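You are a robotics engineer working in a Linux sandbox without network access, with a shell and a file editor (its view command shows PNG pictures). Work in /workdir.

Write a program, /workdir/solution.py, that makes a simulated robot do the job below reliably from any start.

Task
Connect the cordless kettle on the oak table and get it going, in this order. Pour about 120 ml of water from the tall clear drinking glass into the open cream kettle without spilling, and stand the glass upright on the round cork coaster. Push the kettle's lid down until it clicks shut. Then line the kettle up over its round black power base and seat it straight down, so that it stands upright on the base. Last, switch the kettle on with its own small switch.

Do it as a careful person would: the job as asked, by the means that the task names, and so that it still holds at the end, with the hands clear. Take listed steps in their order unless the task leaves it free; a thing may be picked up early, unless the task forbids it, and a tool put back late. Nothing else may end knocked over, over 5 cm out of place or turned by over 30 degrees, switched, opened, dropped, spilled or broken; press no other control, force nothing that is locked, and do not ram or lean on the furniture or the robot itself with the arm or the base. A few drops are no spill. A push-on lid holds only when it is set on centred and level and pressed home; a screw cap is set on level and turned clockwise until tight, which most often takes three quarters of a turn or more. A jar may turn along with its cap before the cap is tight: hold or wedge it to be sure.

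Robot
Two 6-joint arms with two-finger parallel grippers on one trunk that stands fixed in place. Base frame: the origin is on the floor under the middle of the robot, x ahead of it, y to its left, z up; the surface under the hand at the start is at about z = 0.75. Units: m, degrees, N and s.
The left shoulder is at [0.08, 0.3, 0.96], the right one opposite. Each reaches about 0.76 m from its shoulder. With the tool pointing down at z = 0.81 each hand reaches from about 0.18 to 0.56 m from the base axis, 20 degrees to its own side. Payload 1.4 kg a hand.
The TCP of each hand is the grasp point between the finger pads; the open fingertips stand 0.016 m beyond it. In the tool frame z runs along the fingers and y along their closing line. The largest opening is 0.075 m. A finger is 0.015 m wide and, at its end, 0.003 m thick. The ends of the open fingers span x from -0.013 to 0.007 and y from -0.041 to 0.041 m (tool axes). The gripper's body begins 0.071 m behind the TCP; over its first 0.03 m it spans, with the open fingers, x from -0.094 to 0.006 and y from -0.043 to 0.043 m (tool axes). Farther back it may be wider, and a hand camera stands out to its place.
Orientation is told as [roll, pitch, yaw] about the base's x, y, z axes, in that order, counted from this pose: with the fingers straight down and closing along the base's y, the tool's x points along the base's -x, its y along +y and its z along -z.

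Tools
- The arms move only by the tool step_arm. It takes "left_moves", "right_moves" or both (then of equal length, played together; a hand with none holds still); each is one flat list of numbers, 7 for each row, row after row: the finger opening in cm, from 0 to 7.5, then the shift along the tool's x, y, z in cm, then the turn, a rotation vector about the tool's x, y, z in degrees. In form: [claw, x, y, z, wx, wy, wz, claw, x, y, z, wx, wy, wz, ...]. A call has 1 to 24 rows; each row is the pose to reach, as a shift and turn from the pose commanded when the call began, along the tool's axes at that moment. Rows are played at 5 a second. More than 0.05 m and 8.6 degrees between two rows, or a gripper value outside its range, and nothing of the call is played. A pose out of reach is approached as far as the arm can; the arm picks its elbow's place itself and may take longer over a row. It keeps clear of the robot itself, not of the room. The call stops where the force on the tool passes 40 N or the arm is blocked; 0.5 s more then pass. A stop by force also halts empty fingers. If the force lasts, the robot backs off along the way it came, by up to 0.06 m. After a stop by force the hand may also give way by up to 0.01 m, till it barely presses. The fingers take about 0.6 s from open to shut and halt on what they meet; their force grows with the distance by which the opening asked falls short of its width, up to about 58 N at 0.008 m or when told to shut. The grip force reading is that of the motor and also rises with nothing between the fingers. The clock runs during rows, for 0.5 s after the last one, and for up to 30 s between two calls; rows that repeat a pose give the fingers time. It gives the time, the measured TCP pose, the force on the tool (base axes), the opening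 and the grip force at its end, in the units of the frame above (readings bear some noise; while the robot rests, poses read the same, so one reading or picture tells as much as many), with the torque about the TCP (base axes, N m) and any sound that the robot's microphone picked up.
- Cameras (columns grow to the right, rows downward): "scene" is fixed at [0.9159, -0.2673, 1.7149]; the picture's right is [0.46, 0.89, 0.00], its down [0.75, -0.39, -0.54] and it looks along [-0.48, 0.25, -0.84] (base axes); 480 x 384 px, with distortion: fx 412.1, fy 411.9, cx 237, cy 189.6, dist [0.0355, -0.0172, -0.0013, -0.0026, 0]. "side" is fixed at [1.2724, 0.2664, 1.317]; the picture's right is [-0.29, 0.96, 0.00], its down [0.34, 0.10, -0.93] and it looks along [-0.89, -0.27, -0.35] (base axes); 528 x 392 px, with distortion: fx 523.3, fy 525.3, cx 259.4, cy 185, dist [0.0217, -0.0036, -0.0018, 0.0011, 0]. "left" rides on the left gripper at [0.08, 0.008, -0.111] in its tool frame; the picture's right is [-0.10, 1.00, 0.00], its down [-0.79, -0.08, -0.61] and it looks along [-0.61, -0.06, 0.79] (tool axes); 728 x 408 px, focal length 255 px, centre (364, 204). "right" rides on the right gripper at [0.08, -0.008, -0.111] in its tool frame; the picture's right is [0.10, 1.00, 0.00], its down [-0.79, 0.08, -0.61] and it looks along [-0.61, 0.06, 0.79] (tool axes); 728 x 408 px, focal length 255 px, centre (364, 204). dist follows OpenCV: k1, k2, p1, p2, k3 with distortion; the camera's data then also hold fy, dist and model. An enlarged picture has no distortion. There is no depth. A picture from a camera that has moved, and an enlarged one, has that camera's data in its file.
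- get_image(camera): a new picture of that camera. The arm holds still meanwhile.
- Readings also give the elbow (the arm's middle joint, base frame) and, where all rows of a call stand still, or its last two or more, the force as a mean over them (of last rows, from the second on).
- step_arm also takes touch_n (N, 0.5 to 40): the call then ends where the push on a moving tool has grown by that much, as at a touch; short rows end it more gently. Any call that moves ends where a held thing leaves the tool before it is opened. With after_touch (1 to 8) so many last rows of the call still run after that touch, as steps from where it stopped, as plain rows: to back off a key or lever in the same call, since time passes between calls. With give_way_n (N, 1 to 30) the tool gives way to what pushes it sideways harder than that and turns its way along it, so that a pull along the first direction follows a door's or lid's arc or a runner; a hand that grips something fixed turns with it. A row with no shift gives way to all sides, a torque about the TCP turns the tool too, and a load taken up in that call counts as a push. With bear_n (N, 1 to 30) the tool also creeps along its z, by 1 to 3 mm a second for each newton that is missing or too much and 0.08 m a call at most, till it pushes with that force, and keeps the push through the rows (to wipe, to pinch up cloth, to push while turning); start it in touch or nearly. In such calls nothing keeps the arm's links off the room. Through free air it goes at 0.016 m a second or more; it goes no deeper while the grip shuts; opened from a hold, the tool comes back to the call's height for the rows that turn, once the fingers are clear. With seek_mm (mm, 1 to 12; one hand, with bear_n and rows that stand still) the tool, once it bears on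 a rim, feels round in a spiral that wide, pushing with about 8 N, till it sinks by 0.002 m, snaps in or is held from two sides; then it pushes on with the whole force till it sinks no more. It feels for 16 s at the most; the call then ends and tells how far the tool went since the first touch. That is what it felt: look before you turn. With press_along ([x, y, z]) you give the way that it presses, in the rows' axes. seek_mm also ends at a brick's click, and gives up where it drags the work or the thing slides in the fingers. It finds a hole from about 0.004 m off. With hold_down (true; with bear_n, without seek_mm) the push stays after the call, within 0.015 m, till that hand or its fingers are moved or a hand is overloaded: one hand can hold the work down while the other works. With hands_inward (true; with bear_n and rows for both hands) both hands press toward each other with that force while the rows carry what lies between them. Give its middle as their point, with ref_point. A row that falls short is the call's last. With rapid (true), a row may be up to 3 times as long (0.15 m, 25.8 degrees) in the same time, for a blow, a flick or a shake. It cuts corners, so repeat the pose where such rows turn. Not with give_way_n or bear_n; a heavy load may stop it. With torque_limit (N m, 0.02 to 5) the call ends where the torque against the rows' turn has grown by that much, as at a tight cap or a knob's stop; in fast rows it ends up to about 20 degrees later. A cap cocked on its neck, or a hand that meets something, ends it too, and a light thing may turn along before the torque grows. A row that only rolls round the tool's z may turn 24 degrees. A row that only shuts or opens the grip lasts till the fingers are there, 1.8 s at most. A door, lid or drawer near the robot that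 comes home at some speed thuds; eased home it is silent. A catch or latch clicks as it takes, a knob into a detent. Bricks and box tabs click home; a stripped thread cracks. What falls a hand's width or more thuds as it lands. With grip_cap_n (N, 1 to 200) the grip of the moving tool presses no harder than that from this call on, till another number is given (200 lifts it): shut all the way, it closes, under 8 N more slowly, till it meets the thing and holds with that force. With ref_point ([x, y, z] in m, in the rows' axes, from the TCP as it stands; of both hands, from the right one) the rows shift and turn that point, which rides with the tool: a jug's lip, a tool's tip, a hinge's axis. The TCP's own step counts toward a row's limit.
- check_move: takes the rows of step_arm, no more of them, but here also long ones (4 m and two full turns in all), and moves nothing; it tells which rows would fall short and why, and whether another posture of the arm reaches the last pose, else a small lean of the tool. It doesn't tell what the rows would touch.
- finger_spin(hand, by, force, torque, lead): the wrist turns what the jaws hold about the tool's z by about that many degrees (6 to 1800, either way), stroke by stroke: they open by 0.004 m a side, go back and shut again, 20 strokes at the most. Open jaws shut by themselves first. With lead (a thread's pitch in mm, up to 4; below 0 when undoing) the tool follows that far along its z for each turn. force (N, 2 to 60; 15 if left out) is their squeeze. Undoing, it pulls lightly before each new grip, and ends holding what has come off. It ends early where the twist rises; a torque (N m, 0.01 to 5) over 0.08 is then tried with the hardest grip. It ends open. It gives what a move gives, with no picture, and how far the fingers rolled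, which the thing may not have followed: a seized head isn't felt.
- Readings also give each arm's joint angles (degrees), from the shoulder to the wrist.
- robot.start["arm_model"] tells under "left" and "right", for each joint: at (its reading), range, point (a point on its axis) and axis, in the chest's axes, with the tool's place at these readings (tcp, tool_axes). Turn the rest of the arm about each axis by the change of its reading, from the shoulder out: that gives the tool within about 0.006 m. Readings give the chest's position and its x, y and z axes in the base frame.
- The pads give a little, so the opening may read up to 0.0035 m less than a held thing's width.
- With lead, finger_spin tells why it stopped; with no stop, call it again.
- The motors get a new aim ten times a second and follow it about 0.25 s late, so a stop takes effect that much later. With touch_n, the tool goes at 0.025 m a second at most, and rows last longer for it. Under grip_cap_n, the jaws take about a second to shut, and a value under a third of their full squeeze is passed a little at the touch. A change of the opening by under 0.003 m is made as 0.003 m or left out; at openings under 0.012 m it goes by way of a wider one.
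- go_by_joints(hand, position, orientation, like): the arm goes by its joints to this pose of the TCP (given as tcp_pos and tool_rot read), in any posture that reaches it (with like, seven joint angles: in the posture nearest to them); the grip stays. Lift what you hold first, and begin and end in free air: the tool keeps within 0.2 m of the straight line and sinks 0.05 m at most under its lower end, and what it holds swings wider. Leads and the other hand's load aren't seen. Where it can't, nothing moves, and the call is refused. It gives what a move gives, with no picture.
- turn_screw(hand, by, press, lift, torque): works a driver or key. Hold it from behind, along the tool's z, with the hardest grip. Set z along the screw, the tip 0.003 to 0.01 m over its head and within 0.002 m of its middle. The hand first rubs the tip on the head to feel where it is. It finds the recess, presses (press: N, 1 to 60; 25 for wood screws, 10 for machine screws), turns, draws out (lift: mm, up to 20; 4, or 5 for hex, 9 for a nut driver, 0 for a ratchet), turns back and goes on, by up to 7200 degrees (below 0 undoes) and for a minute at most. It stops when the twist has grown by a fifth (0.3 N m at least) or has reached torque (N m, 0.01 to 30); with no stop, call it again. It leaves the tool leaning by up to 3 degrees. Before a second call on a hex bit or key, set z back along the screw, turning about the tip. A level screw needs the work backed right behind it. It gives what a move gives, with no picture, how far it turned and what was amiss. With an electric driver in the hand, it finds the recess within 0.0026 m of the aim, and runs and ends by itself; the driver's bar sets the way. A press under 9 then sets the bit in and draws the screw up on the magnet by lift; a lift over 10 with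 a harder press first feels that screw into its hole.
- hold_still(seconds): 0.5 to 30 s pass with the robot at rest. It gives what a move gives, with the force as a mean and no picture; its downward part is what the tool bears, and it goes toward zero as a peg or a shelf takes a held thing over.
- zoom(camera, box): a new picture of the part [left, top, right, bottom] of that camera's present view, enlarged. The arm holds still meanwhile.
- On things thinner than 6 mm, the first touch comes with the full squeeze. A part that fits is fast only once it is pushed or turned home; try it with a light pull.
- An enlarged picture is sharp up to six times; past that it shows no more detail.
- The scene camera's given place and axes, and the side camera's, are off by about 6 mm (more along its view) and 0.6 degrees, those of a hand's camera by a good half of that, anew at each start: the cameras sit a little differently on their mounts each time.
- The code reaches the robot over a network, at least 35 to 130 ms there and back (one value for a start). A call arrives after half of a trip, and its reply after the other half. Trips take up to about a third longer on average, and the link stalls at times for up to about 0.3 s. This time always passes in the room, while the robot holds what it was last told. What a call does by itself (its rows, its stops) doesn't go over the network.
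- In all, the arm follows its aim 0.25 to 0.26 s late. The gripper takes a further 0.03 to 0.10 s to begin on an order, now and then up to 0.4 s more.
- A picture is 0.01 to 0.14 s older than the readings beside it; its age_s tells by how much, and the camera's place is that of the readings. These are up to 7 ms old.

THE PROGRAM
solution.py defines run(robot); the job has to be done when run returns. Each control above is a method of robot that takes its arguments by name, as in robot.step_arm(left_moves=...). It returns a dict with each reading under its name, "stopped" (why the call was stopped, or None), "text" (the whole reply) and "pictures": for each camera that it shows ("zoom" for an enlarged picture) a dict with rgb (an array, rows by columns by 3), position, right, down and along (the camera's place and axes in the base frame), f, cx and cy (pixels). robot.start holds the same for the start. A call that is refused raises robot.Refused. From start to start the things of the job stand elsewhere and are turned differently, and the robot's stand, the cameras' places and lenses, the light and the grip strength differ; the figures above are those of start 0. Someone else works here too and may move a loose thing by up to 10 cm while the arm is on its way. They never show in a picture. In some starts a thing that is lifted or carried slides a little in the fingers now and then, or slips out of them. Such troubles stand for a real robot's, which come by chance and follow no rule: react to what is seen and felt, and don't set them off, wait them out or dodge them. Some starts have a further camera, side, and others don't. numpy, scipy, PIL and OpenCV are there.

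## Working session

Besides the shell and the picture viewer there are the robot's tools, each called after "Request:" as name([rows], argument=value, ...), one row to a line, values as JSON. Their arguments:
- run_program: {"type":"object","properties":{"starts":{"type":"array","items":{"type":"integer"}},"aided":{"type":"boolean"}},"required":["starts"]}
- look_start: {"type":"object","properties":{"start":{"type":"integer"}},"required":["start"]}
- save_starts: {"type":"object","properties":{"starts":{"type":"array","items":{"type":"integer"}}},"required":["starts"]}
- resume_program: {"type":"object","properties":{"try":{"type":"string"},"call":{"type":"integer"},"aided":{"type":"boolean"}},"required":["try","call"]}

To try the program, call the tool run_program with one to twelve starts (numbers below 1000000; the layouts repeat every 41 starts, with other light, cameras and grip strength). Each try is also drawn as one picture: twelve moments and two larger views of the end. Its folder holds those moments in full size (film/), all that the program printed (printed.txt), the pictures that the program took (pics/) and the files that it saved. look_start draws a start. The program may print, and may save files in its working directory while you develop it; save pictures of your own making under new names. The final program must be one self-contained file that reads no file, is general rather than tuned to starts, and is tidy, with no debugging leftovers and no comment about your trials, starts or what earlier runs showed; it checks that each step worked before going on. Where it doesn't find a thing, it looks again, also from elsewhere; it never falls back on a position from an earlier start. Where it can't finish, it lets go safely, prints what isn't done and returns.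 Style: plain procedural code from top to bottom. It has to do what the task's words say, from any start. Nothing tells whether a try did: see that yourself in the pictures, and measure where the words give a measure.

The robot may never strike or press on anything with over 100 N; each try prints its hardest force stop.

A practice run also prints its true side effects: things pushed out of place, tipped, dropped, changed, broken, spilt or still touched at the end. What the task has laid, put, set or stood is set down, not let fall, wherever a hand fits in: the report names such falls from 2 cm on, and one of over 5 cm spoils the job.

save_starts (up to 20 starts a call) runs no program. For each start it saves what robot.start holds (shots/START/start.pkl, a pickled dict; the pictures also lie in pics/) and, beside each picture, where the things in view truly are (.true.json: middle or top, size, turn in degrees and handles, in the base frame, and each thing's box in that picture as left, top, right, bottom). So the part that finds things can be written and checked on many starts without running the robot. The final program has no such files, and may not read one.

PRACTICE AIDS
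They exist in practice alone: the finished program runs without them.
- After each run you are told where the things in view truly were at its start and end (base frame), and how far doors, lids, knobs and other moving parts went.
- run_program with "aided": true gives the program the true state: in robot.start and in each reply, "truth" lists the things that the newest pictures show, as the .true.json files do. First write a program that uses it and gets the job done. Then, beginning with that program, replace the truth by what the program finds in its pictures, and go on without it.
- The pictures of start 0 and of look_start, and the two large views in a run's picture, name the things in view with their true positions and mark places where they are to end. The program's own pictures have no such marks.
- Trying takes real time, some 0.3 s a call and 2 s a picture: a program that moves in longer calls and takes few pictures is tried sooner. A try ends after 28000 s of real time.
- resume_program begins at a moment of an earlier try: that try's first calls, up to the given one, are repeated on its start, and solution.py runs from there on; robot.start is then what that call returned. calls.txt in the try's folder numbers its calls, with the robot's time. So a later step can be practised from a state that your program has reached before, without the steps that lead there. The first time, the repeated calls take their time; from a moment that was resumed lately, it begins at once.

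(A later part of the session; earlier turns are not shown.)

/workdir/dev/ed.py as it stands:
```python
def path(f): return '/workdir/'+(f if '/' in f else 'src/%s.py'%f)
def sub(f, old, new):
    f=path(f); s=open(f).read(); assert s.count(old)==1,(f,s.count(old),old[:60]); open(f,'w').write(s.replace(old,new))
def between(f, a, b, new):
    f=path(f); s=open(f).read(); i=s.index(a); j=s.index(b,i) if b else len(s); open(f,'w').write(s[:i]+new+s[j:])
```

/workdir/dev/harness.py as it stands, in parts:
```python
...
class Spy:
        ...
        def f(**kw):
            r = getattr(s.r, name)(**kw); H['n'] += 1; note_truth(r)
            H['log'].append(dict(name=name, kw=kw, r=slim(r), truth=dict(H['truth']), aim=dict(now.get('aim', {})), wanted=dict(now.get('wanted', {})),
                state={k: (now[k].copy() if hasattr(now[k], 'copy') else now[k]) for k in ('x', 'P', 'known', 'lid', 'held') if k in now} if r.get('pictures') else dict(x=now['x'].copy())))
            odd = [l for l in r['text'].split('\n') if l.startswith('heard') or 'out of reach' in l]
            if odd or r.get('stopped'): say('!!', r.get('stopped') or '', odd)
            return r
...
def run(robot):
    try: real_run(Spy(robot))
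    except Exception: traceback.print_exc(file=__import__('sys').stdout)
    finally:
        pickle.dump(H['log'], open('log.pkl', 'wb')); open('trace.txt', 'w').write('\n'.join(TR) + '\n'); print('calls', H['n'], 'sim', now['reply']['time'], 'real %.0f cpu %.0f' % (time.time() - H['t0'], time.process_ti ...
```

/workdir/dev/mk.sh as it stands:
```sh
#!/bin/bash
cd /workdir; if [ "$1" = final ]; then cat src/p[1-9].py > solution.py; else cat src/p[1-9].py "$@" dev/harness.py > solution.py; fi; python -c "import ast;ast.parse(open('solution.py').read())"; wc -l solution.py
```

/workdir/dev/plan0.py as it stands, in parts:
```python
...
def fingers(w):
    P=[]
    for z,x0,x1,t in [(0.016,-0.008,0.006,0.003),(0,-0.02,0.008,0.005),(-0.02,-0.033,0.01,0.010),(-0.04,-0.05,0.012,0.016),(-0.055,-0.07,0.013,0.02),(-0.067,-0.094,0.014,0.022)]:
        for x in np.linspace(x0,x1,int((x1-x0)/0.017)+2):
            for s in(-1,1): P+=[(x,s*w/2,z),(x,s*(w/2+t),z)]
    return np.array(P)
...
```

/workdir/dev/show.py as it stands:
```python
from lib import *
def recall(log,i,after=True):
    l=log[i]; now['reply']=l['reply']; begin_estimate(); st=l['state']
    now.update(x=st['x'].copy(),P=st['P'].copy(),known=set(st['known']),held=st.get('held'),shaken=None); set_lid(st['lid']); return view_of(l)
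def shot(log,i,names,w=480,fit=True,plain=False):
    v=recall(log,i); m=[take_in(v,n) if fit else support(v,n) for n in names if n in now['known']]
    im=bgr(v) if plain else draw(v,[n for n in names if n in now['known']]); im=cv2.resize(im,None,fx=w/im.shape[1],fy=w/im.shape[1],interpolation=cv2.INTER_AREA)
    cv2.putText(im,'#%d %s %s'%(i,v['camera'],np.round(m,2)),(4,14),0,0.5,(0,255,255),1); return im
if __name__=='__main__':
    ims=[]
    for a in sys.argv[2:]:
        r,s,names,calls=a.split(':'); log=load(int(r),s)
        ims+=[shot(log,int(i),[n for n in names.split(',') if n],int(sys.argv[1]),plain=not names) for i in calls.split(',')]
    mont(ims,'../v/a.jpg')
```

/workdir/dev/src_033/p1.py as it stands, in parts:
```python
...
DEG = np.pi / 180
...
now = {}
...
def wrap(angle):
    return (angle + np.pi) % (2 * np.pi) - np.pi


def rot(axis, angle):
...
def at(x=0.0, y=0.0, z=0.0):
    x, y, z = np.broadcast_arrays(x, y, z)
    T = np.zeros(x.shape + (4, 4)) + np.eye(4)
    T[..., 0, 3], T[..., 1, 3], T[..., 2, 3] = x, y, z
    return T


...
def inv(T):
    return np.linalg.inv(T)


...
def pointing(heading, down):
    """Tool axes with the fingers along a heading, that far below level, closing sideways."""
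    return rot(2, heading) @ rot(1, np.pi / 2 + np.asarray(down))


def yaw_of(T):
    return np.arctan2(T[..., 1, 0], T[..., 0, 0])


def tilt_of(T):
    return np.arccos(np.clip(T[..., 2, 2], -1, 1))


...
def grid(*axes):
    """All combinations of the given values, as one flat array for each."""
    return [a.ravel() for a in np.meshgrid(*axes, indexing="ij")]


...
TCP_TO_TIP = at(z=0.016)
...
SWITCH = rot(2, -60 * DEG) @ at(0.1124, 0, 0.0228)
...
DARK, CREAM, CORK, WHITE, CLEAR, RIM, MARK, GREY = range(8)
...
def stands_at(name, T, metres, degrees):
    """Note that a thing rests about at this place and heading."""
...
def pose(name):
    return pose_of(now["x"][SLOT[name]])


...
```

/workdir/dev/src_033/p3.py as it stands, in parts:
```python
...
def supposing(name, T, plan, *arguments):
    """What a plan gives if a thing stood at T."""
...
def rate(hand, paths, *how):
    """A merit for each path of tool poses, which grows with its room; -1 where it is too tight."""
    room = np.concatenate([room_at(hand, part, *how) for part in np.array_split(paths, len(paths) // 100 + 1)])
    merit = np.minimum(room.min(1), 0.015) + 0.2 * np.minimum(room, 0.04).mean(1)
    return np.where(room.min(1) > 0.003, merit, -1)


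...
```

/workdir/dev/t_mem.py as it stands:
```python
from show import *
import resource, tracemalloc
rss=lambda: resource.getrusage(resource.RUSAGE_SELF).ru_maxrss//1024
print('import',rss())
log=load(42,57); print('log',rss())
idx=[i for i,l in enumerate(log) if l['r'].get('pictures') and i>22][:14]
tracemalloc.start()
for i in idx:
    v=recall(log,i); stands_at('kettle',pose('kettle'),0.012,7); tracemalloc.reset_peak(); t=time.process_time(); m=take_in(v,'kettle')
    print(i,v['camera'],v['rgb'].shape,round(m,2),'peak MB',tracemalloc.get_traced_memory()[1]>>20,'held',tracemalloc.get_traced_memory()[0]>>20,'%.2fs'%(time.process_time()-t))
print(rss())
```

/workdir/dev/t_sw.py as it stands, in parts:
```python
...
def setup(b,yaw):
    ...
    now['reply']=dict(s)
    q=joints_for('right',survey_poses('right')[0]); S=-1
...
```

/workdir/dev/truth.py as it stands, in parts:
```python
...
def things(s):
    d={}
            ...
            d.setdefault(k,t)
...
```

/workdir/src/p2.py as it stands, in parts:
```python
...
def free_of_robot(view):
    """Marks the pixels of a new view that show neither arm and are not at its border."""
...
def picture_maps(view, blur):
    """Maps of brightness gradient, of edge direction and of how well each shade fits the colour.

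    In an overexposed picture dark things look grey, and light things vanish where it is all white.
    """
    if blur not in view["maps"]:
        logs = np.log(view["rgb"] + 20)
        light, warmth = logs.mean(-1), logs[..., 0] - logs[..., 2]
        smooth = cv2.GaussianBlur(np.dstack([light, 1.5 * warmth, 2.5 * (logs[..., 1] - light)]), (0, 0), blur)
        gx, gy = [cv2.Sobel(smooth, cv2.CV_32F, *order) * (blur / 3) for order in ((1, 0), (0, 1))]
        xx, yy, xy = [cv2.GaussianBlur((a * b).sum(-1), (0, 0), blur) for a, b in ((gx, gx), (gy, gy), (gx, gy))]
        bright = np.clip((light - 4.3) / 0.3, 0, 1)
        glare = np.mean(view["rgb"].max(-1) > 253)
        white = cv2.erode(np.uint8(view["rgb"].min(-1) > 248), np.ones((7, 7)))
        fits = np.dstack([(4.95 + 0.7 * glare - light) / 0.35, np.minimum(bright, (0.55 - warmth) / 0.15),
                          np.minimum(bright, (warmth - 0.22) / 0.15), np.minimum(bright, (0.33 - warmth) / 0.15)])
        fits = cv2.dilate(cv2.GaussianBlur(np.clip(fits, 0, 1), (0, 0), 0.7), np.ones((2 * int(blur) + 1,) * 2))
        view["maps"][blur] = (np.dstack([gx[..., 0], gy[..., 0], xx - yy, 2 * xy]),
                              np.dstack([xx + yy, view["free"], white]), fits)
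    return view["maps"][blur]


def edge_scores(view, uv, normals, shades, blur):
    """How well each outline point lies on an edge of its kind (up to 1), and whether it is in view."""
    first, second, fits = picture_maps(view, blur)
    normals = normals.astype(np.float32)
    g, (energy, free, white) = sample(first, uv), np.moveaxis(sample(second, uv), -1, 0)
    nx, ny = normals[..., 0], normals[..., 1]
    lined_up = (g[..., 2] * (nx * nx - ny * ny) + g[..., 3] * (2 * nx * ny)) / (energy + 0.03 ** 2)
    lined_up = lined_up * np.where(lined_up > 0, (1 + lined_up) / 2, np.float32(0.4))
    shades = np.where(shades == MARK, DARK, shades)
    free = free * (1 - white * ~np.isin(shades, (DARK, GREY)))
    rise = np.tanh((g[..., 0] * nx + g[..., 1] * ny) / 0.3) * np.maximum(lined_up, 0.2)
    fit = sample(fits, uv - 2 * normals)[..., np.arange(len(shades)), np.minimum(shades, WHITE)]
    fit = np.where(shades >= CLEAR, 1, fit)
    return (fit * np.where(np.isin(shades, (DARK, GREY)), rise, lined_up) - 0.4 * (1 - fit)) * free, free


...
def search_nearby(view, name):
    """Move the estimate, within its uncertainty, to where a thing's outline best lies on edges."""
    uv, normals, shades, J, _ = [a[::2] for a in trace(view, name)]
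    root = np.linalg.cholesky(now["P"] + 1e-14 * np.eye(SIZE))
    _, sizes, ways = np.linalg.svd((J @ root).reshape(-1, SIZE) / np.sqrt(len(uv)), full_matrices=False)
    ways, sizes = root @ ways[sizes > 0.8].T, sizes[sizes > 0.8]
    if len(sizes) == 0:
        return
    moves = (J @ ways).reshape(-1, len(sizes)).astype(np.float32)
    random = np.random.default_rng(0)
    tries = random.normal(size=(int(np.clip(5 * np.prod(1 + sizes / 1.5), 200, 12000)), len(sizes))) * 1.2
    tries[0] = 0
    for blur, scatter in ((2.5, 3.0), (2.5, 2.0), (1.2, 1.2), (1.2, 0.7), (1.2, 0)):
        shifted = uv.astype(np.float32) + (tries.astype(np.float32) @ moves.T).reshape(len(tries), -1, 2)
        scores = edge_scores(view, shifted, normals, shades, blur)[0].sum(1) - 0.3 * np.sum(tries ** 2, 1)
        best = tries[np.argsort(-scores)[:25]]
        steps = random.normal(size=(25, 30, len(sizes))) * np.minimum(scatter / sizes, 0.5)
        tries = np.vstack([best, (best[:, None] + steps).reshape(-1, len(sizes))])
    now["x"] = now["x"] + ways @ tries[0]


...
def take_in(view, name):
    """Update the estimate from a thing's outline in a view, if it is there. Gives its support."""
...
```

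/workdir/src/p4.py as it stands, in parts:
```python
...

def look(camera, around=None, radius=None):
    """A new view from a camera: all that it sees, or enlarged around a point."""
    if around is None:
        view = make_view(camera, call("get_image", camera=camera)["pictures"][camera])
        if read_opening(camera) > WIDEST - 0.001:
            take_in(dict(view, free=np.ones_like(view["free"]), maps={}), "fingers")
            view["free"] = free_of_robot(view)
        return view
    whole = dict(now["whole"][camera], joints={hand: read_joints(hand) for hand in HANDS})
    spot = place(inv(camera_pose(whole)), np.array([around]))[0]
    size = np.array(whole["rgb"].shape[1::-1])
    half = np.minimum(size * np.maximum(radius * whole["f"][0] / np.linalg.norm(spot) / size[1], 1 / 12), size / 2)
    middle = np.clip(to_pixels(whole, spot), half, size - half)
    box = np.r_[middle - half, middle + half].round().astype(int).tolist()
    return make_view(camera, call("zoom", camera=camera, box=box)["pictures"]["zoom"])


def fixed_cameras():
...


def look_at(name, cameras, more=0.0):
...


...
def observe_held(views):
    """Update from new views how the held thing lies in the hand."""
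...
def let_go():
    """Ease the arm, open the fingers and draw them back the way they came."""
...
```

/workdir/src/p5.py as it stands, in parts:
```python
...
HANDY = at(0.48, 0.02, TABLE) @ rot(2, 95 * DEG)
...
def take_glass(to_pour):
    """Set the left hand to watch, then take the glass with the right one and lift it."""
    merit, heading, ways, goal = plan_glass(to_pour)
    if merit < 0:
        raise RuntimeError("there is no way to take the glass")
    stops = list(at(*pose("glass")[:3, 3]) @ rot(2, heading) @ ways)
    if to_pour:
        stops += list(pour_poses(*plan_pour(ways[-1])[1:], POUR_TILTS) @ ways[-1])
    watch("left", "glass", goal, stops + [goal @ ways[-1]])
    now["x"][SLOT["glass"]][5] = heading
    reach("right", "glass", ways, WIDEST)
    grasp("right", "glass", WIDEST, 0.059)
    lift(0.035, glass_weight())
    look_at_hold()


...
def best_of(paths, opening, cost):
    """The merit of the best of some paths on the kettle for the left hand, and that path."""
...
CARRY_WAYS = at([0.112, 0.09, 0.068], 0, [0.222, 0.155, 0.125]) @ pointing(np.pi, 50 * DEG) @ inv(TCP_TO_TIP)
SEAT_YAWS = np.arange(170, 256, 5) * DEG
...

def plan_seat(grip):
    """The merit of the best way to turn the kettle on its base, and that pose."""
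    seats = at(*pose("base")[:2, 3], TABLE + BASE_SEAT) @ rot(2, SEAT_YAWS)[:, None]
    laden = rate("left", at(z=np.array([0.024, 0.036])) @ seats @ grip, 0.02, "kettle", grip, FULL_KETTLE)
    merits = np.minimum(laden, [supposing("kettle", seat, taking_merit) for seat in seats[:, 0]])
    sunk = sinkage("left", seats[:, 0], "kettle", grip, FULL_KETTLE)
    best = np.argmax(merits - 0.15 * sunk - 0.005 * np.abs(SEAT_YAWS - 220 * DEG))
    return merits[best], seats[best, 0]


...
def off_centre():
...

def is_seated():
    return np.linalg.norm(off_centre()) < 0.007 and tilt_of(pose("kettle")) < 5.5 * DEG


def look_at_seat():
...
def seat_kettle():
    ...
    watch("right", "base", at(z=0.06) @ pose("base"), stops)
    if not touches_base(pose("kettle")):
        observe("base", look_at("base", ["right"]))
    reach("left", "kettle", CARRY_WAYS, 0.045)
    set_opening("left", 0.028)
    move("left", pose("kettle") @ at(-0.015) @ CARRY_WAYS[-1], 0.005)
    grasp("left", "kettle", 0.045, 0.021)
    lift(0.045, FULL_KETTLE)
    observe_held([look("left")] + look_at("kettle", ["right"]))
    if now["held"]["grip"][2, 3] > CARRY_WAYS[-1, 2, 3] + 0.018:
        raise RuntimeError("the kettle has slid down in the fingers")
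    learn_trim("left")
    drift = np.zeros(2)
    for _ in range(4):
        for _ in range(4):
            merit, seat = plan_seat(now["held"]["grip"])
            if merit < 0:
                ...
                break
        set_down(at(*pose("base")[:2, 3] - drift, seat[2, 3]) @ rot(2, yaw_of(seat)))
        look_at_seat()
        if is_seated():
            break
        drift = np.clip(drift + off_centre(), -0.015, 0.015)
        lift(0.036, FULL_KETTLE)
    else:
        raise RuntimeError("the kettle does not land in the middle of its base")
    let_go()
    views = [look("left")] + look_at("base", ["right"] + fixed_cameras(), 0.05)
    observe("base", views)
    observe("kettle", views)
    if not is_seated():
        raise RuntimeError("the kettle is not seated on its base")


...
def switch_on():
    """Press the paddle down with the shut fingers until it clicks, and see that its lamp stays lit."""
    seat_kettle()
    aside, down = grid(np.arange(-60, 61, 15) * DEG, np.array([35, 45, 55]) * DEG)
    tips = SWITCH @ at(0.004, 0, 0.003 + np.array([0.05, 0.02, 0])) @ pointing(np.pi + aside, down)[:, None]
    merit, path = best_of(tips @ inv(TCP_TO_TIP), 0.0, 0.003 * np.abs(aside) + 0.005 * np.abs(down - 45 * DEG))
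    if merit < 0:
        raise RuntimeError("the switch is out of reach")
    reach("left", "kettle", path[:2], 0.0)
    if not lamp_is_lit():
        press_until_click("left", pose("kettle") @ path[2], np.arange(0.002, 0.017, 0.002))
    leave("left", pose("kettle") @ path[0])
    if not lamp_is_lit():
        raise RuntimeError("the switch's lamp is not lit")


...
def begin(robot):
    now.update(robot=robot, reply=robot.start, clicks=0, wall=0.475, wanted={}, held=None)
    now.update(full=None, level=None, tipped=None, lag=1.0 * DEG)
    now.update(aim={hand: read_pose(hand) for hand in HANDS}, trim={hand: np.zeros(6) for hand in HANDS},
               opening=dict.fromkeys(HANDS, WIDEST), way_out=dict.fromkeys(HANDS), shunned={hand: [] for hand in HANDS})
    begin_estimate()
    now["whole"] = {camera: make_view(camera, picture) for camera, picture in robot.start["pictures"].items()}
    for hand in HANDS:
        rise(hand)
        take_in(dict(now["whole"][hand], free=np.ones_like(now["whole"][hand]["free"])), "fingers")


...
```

View /workdir/v/a.jpg

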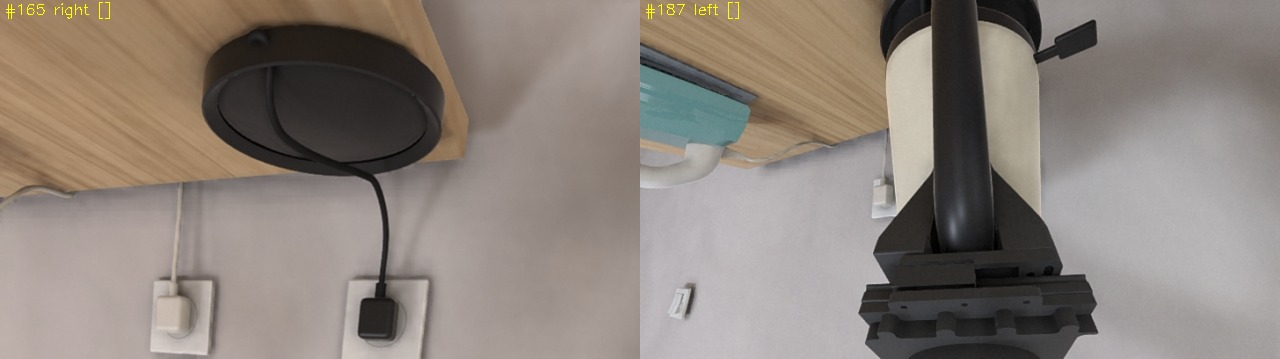

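```bash
cd /workdir; cat runs/042_start41/printed.txt; awk '/grasp left kettle grip \[ *[78]/{f=1} f' runs/042_start41/trace.txt | grep -E "carry W 0|observe_held|let_go|RAISED|observe kettle|grasp|find kettle" | cut -c1-215 | head -40
```

```text
Poured about 121 ml.
Trouble with seating the kettle on its base: the kettle is not seen in the hand.
Trouble with seating the kettle on its base: the kettle is not seated on its base.
All steps are done.
calls 300 sim 387.9 real 1216 cpu 96
#174 240s grasp left kettle grip [ 77.   2. 134.] down 51.7 roll -1.1 w 0.0201
#177 243s observe_held RAISED RuntimeError('the kettle is not seen in the hand') le:0.02 ri:0.00 le:-0.01 ri:0.00 le:-0.04 ri:0.00
#178 249s carry W 0.0 lag 9mm est [0.479 0.007 0.75 ] y95 t0.3 | true err [-4. -1.] foot 0.750 y96 t0.0 age 0
#181 254s let_go 
#192 262s find kettle True le:0.25 ri:0.38 ri:0.40 sc:0.34 sc:0.33 si:0.10 si:0.09 est [0.479 0.005 0.75 ] y96 t0.0 | true err [-4. -3.] foot 0.750 y96 t0.0 age 0
#198 273s observe kettle 0mm le:0.02 ri:0.00 sc:0.32 est [0.479 0.006 0.75 ] y96 t0.0 | true err [-4. -3.] foot 0.750 y96 t0.0 age 0
#202 276s observe kettle 1mm le:-0.21 ri:0.00 sc:0.33 est [0.479 0.006 0.75 ] y96 t0.0 | true err [-4. -3.] foot 0.750 y96 t0.0 age 0
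#206 279s observe kettle 0mm le:-0.07 ri:0.00 sc:0.31 est [0.479 0.006 0.75 ] y96 t0.0 | true err [-4. -3.] foot 0.750 y96 t0.0 age 0
#210 281s observe kettle 1mm le:0.04 ri:0.00 sc:0.28 est [0.479 0.006 0.75 ] y96 t0.0 | true err [-4. -3.] foot 0.750 y96 t0.0 age 0
#214 287s grasp left kettle grip [ 77.   2. 134.] down 51.9 roll -1.3 w 0.0201
#217 290s observe_held le:0.10 ri:0.00 grip [ 78.   2. 134.] down 51.7 roll -1.2 w 0.0201 est [0.476 0.004 0.778] y96 t1.4 | true err [-3. -4.] foot 0.770 y96 t2.0 age 0
#222 296s observe_held le:0.27 ri:0.38 sc:0.35 si:0.19 grip [ 78.   1. 134.] down 51.3 roll -1.0 w 0.0201 est [0.423 0.354 0.808] y-116 t0.7 | true err [-4. -3.] foot 0.807 y-116 t1.0 age 0
#223 301s carry W 0.0 lag 3mm est [0.433 0.357 0.769] y-114 t0.7 | true err [-4. -5.] foot 0.769 y-114 t1.0 age 0
#227 301s observe_held le:0.36 ri:0.41 sc:0.41 si:0.33 grip [ 79.   1. 133.] down 51.8 roll -1.0 w 0.0201 est [0.434 0.359 0.771] y-114 t1.2 | true err [-4. -3.] foot 0.769 y-114 t1.0 age 0
#230 307s let_go 
#234 307s observe kettle 3mm le:0.20 ri:0.40 sc:0.37 si:0.16 est [0.434 0.36  0.771] y-115 t3.6 | true err [-4. -3.] foot 0.760 y-115 t4.0 age 0
#245 317s find kettle True le:0.30 ri:0.38 ri:0.00 sc:0.00 sc:0.38 si:0.00 si:0.13 est [0.435 0.36  0.771] y-115 t3.7 | true err [-3. -3.] foot 0.760 y-115 t4.0 age 0
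#248 332s observe kettle 1mm le:0.32 est [0.435 0.36  0.771] y-115 t3.7 | true err [-3. -3.] foot 0.760 y-115 t4.0 age 0
#250 335s observe kettle 1mm le:0.24 est [0.434 0.359 0.771] y-115 t3.7 | true err [-4. -3.] foot 0.760 y-115 t4.0 age 0
#252 337s observe kettle 1mm le:0.28 est [0.434 0.36  0.771] y-115 t3.7 | true err [-4. -3.] foot 0.760 y-115 t4.0 age 0
#254 339s observe kettle 1mm le:0.39 est [0.434 0.36  0.771] y-115 t3.7 | true err [-4. -2.] foot 0.760 y-115 t4.0 age 0
#258 344s grasp left kettle grip [ 75.  -1. 134.] down 52.1 roll 0.7 w 0.0201
#261 347s observe_held le:0.28 ri:0.36 grip [ 79.  -1. 135.] down 52.0 roll 0.3 w 0.0201 est [0.429 0.366 0.809] y-116 t1.5 | true err [-4. -1.] foot 0.805 y-116 t2.0 age 0
#266 349s observe_held le:0.29 ri:0.33 sc:0.38 si:0.22 grip [ 80.  -1. 134.] down 51.4 roll 0.5 w 0.0201 est [0.421 0.361 0.795] y-115 t1.6 | true err [-5. -3.] foot 0.792 y-115 t2.0 age 0
#271 352s observe_held le:0.22 ri:0.32 sc:0.38 si:0.21 grip [ 79.  -0. 134.] down 51.2 roll 0.3 w 0.0201 est [0.427 0.354 0.802] y-115 t1.1 | true err [-4. -3.] foot 0.800 y-115 t1.0 age 0
#272 357s carry W 0.0 lag 7mm est [0.429 0.355 0.769] y-115 t1.0 | true err [-6. -3.] foot 0.770 y-115 t1.0 age 0
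#276 357s observe_held le:0.37 ri:0.30 sc:0.42 si:0.31 grip [ 79.  -1. 134.] down 51.9 roll 0.4 w 0.0201 est [0.431 0.356 0.772] y-115 t1.1 | true err [-5. -3.] foot 0.770 y-115 t1.0 age 0
#279 363s let_go 
#283 363s observe kettle 8mm le:0.16 ri:0.29 sc:0.38 si:0.14 est [0.432 0.359 0.771] y-118 t3.5 | true err [-5. -3.] foot 0.761 y-118 t4.0 age 0
#287 369s observe kettle 1mm le:0.21 est [0.43  0.359 0.77 ] y-118 t3.5 | true err [-6. -3.] foot 0.761 y-118 t4.0 age 0
#289 371s observe kettle 1mm le:0.12 est [0.43 0.36 0.77] y-118 t3.5 | true err [-6. -3.] foot 0.761 y-118 t4.0 age 0
#291 373s observe kettle 1mm le:0.18 est [0.43 0.36 0.77] y-118 t3.5 | true err [-6. -2.] foot 0.761 y-118 t4.0 age 0
```

```bash
cd /workdir/dev; cat > e24.py <<'E'
from ed import *
sub('p5','''def plan_seat(grip):
    """The merit of the best way to turn the kettle on its base, and that pose."""
''','''def plan_switch():
    """The merit of the best way for the shut fingers down onto the switch's paddle, and that path."""
    aside, down, roll = [a * DEG for a in grid(np.arange(-90, 91, 15), np.arange(35, 76, 10), np.arange(-40, 41, 20))]
    turns = pointing(np.pi + aside, down) @ rot(2, roll)
    paths = SWITCH @ at(0.004, 0, np.array([0.053, 0.025, 0.003])) @ turns[:, None] @ inv(TCP_TO_TIP)
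    cost = 0.003 * np.abs(aside) + 0.005 * np.abs(down - 45 * DEG) + 0.005 * np.abs(roll)
    clear = rate("left", pose("kettle") @ paths[:, :2], 0.0) > 0
    return best_of(paths[clear], 0.0, cost[clear]) if clear.any() else (-1, None)


def plan_seat(grip):
    """The merit of the best way to turn the kettle on its base, with its switch in reach, and that pose."""
''')
sub('p5','''    best = np.argmax(merits - 0.15 * sunk - 0.005 * np.abs(SEAT_YAWS - 220 * DEG))
    return merits[best], seats[best, 0]
''','''    for i in np.argsort(0.15 * sunk + 0.005 * np.abs(SEAT_YAWS - 220 * DEG) - merits):
        if merits[i] > 0 and supposing("kettle", seats[i, 0], plan_switch)[0] > 0.012:
            return merits[i], seats[i, 0]
    return merits.max(), seats[merits.argmax(), 0]
''')
between('p5','''    aside, down = grid(np.arange(-60, 61, 15) * DEG, np.array([35, 45, 55]) * DEG)
''','''    if merit < 0:
        raise RuntimeError("the switch is out''','''    merit, path = plan_switch()
''')
sub('p5','''def is_seated():
    return np.linalg.norm(off_centre()) < 0.007 and tilt_of(pose("kettle")) < 5.5 * DEG
''','''def is_seated():
    """Whether the kettle stands in its base. A lean that comes back at each seating is put up with more and more."""
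    return np.linalg.norm(off_centre()) < 0.007 and tilt_of(pose("kettle")) < (4.75 + 0.75 * now["seatings"]) * DEG
''')
sub('p5','''        raise RuntimeError("the kettle does not land in the middle of its base")
    let_go()
''','''        raise RuntimeError("the kettle does not land in the middle of its base")
    let_go()
    now["seatings"] += 1
''')
sub('p5','''now.update(full=None, level=None, tipped=None, lag=1.0 * DEG)''','''now.update(full=None, level=None, tipped=None, lag=1.0 * DEG, seatings=0)''')
sub('p5','''observe_held([look("left")] + look_at("kettle", ["right"]))''','''observe_held([look("left")] + look_at("kettle", ["right"] + fixed_cameras()))''')
sub('p5','''        take_in(dict(now["whole"][hand], free=np.ones_like(now["whole"][hand]["free"])), "fingers")
''','''        see_fingers(now["whole"][hand])
''')
sub('p4','''def look(camera, around=None''','''def see_fingers(view):
    """Correct a hand camera's mount by where it shows its own wide open fingers."""
    take_in(dict(view, free=np.ones_like(view["free"]), maps={}), "fingers")
    view["free"] = free_of_robot(view)


def look(camera, around=None''')
sub('p4','''            take_in(dict(view, free=np.ones_like(view["free"]), maps={}), "fingers")
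            view["free"] = free_of_robot(view)
        return view''','''            see_fingers(view)
        return view''')
sub('p2','''        shifted = uv.astype(np.float32) + (tries.astype(np.float32) @ moves.T).reshape(len(tries), -1, 2)
        scores = edge_scores(view, shifted, normals, shades, blur)[0].sum(1) - 0.3 * np.sum(tries ** 2, 1)
        best = tries[np.argsort(-scores)[:25]]
''','''        shifted = uv.astype(np.float32) + (tries.astype(np.float32) @ moves.T).reshape(len(tries), -1, 2)
        scores = np.concatenate([edge_scores(view, part, normals, shades, blur)[0].sum(1)
                                 for part in np.array_split(shifted, len(tries) // 1000 + 1)])
        best = tries[np.argsort(0.3 * np.sum(tries ** 2, 1) - scores)[:25]]
''')
sub('p2','''np.dstack([xx + yy, view["free"], white]), fits)''','''np.dstack([xx + yy, view["free"], white]), np.uint8(255 * fits))''')
sub('p2','''    fit = np.where(shades >= CLEAR, 1, fit)
''','''    fit = np.where(shades >= CLEAR, 1, fit / np.float32(255))
''')
E
cat ed.py; python e24.py; python t_mem.py | tail -5; cat > t_sw2.py <<'E'
from t_sw import *
for n in range(41):
    th=things(n)
    if 'kettle base' not in th: continue
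    b=th['kettle base']['centre'][:2]; setup(b,220); stands_at('kettle',HANDY,0.001,1); t=time.process_time()
    m,seat=plan_seat(CARRY_WAYS[-1]); t=time.process_time()-t; y=yaw_of(seat)/DEG%360; out=[]
    for dy in (-8,-4,0,4,8):
        setup(b,y+dy); ms,p=plan_switch()
        if p is None: out.append('NONE'); continue
        R=(inv(SWITCH)@p[2]); z=R[:3,2]; out.append('%.0f(%.0f,%.0f,%.0f)'%(ms*1000,wrap(np.arctan2(z[1],z[0])-np.pi)/DEG,-np.arcsin(z[2])/DEG,np.arctan2(R[2,1],R[2,0])/DEG))
    print(n,np.round(b,2),'%.0f yaw %.0f %.2fs'%(m*1000,y,t),*out)
E
python t_sw2.py
```

```text
def path(f): return '/workdir/'+(f if '/' in f else 'src/%s.py'%f)
def sub(f, old, new):
    f=path(f); s=open(f).read(); assert s.count(old)==1,(f,s.count(old),old[:60]); open(f,'w').write(s.replace(old,new))
def between(f, a, b, new):
    f=path(f); s=open(f).read(); i=s.index(a); j=s.index(b,i) if b else len(s); open(f,'w').write(s[:i]+new+s[j:])
47 left (408, 728, 3) 0.23 peak MB 62 held 22 0.73s
49 left (408, 728, 3) 0.31 peak MB 62 held 22 0.75s
51 left (408, 728, 3) 0.28 peak MB 62 held 22 0.83s
55 left (408, 728, 3) 0.21 peak MB 62 held 22 0.76s
211
0 [0.43 0.36] 20 yaw 245 0.17s 22(60,45,-160) 22(45,45,-160) 22(45,45,-160) 21(45,35,180) 22(45,35,180)
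1 [0.43 0.28] 20 yaw 230 0.15s 19(-30,45,180) 22(60,45,-160) 20(-45,45,180) 20(-45,45,180) 22(-45,45,160)
2 [0.37 0.21] 20 yaw 220 0.16s 20(-45,45,180) 19(-45,45,180) 20(-45,45,160) 20(-60,35,180) 20(-60,45,160)
3 [0.43 0.41] 20 yaw 250 0.15s 22(45,45,-160) 22(45,45,-160) 21(45,35,180) 22(45,35,180) 22(45,35,180)
4 [0.49 0.35] 20 yaw 240 0.18s 21(0,45,180) 22(-15,45,180) 22(-15,45,180) 22(15,45,180) 23(15,45,180)
5 [0.6  0.28] 19 yaw 230 0.18s 23(0,45,180) 23(0,45,180) 23(0,45,180) 23(0,45,180) 23(0,45,180)
6 [0.47 0.27] 20 yaw 230 0.17s 22(-15,45,180) 22(-15,45,180) 22(-30,45,180) 22(-30,45,180) 22(-30,45,180)
7 [0.43 0.29] 20 yaw 230 0.17s 22(60,45,-160) 19(-30,45,180) 22(60,45,-160) 20(-45,45,180) 22(45,45,-160)
8 [0.55 0.31] 20 yaw 240 0.17s 23(0,45,180) 23(0,45,180) 23(0,45,180) 23(0,45,180) 23(0,45,180)
9 [0.51 0.26] 20 yaw 230 0.18s 23(0,45,180) 23(0,45,180) 23(0,45,180) 23(0,45,180) 23(0,45,180)
10 [0.54 0.26] 20 yaw 230 0.18s 23(0,45,180) 23(0,45,180) 23(0,45,180) 23(0,45,180) 23(0,45,180)
11 [0.44 0.25] 20 yaw 225 0.16s 22(-15,45,160) 22(-30,45,180) 21(-30,45,180) 22(-30,45,160) 22(-45,35,180)
12 [0.54 0.3 ] 20 yaw 235 0.17s 23(0,45,180) 23(0,45,180) 23(0,45,180) 23(0,45,180) 23(0,45,180)
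13 [0.55 0.24] 20 yaw 230 0.19s 23(0,45,180) 23(0,45,180) 23(0,45,180) 23(0,45,180) 23(0,45,180)
14 [0.43 0.41] 20 yaw 250 0.17s 22(45,45,-160) 22(45,45,-160) 21(45,35,180) 22(45,35,180) 22(45,35,180)
15 [0.46 0.32] 20 yaw 235 0.17s 22(45,45,-160) 22(45,45,-160) 20(-30,45,180) 22(45,35,180) 22(30,45,-160)
16 [0.44 0.32] 20 yaw 240 0.17s 21(45,45,-160) 22(45,45,-160) 22(45,45,-160) 21(45,35,180) 22(45,35,180)
17 [0.39 0.25] 20 yaw 225 0.16s 20(-15,55,140) 19(-45,45,180) 20(-45,45,160) 20(-45,45,160) 20(-60,45,160)
18 [0.54 0.3 ] 20 yaw 235 0.17s 23(0,45,180) 23(0,45,180) 23(0,45,180) 23(0,45,180) 23(0,45,180)
19 [0.4  0.33] 20 yaw 235 0.16s 20(60,55,-160) 20(60,55,-160) 20(60,45,-160) 21(60,45,-160) 22(60,45,-160)
20 [0.53 0.31] 20 yaw 240 0.17s 23(0,45,180) 23(0,45,180) 23(0,45,180) 23(0,45,180) 23(0,45,180)
21 [0.5  0.26] 20 yaw 230 0.18s 23(0,45,180) 23(0,45,180) 22(0,45,180) 22(0,45,180) 23(-15,45,180)
22 [0.42 0.23] 20 yaw 225 0.16s 22(-30,45,180) 22(-30,45,160) 22(-45,35,180) 21(-45,35,180) 22(-45,45,160)
23 [0.49 0.31] 20 yaw 235 0.18s 21(0,45,180) 21(0,45,180) 22(-15,45,180) 22(30,45,180) 21(15,45,180)
24 [0.45 0.38] 20 yaw 245 0.18s 22(45,45,-160) 22(45,45,-160) 22(45,35,180) 22(30,45,-160) 22(30,45,180)
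25 [0.48 0.36] 20 yaw 245 0.17s 22(30,45,180) 22(30,45,180) 22(30,45,180) 22(15,45,180) 23(15,45,180)
26 [0.48 0.28] 20 yaw 235 0.18s 23(-15,45,180) 22(-15,45,180) 22(-15,45,180) 22(-30,45,180) 22(30,45,180)
27 [0.5  0.28] 20 yaw 235 0.18s 23(0,45,180) 23(0,45,180) 22(0,45,180) 22(0,45,180) 22(0,45,180)
28 [0.5  0.34] 20 yaw 240 0.18s 23(0,45,180) 23(0,45,180) 23(0,45,180) 23(0,45,180) 23(0,45,180)
29 [0.51 0.31] 20 yaw 235 0.17s 23(15,45,180) 23(0,45,180) 23(0,45,180) 23(0,45,180) 23(0,45,180)
30 [0.38 0.41] 20 yaw 250 0.16s 20(60,55,-160) 20(60,45,-160) 21(60,45,-160) 21(60,35,180) 21(60,35,180)
31 [0.53 0.31] 20 yaw 240 0.17s 23(0,45,180) 23(0,45,180) 23(0,45,180) 23(0,45,180) 23(0,45,180)
32 [0.52 0.25] 20 yaw 230 0.19s 23(0,45,180) 23(0,45,180) 23(0,45,180) 23(0,45,180) 23(0,45,180)
33 [0.45 0.35] 20 yaw 240 0.17s 22(45,45,-160) 22(45,45,-160) 21(45,35,180) 22(45,35,180) 22(30,45,-160)
34 [0.4  0.28] 20 yaw 230 0.17s 19(-15,55,140) 17(-45,45,180) 20(60,55,-160) 20(60,45,-160) 20(60,45,-160)
35 [0.44 0.25] 20 yaw 225 0.17s 22(-15,45,160) 22(-30,45,180) 21(-30,45,180) 22(-30,45,160) 22(-45,35,180)
36 [0.52 0.4 ] 20 yaw 250 0.20s 23(0,45,180) 23(0,45,180) 23(0,45,180) 23(0,45,180) 23(0,45,180)
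37 [0.52 0.29] 20 yaw 235 0.18s 23(0,45,180) 23(0,45,180) 23(0,45,180) 23(0,45,180) 23(0,45,180)
38 [0.43 0.41] 20 yaw 250 0.18s 22(45,45,-160) 22(45,45,-160) 21(45,35,180) 22(45,35,180) 22(45,35,180)
39 [0.41 0.37] 20 yaw 245 0.16s 22(60,45,-160) 22(60,45,-160) 22(60,45,-160) 22(45,45,-160) 22(45,45,-160)
```

```bash
cd /workdir; sed -i "s/'real %.0f cpu %.0f' % (time.time() - H\['t0'\], time.process_time()))/'real %.0f cpu %.0f MB %d' % (time.time() - H['t0'], time.process_time(), __import__('resource').getrusage(0).ru_maxrss >> 10))/" dev/harness.py; tail -1 dev/harness.py | cut -c150-; dev/mk.sh; awk 'length>120' src/*.py | wc -l; df -h /workdir | tail -1
```

```text
'time'], 'real %.0f cpu %.0f MB %d' % (time.time() - H['t0'], time.process_time(), __import__('resource').getrusage(0).ru_maxrss >> 10))
2032 solution.py
0
/dev/vda        252G   14G   68G  17% /
```

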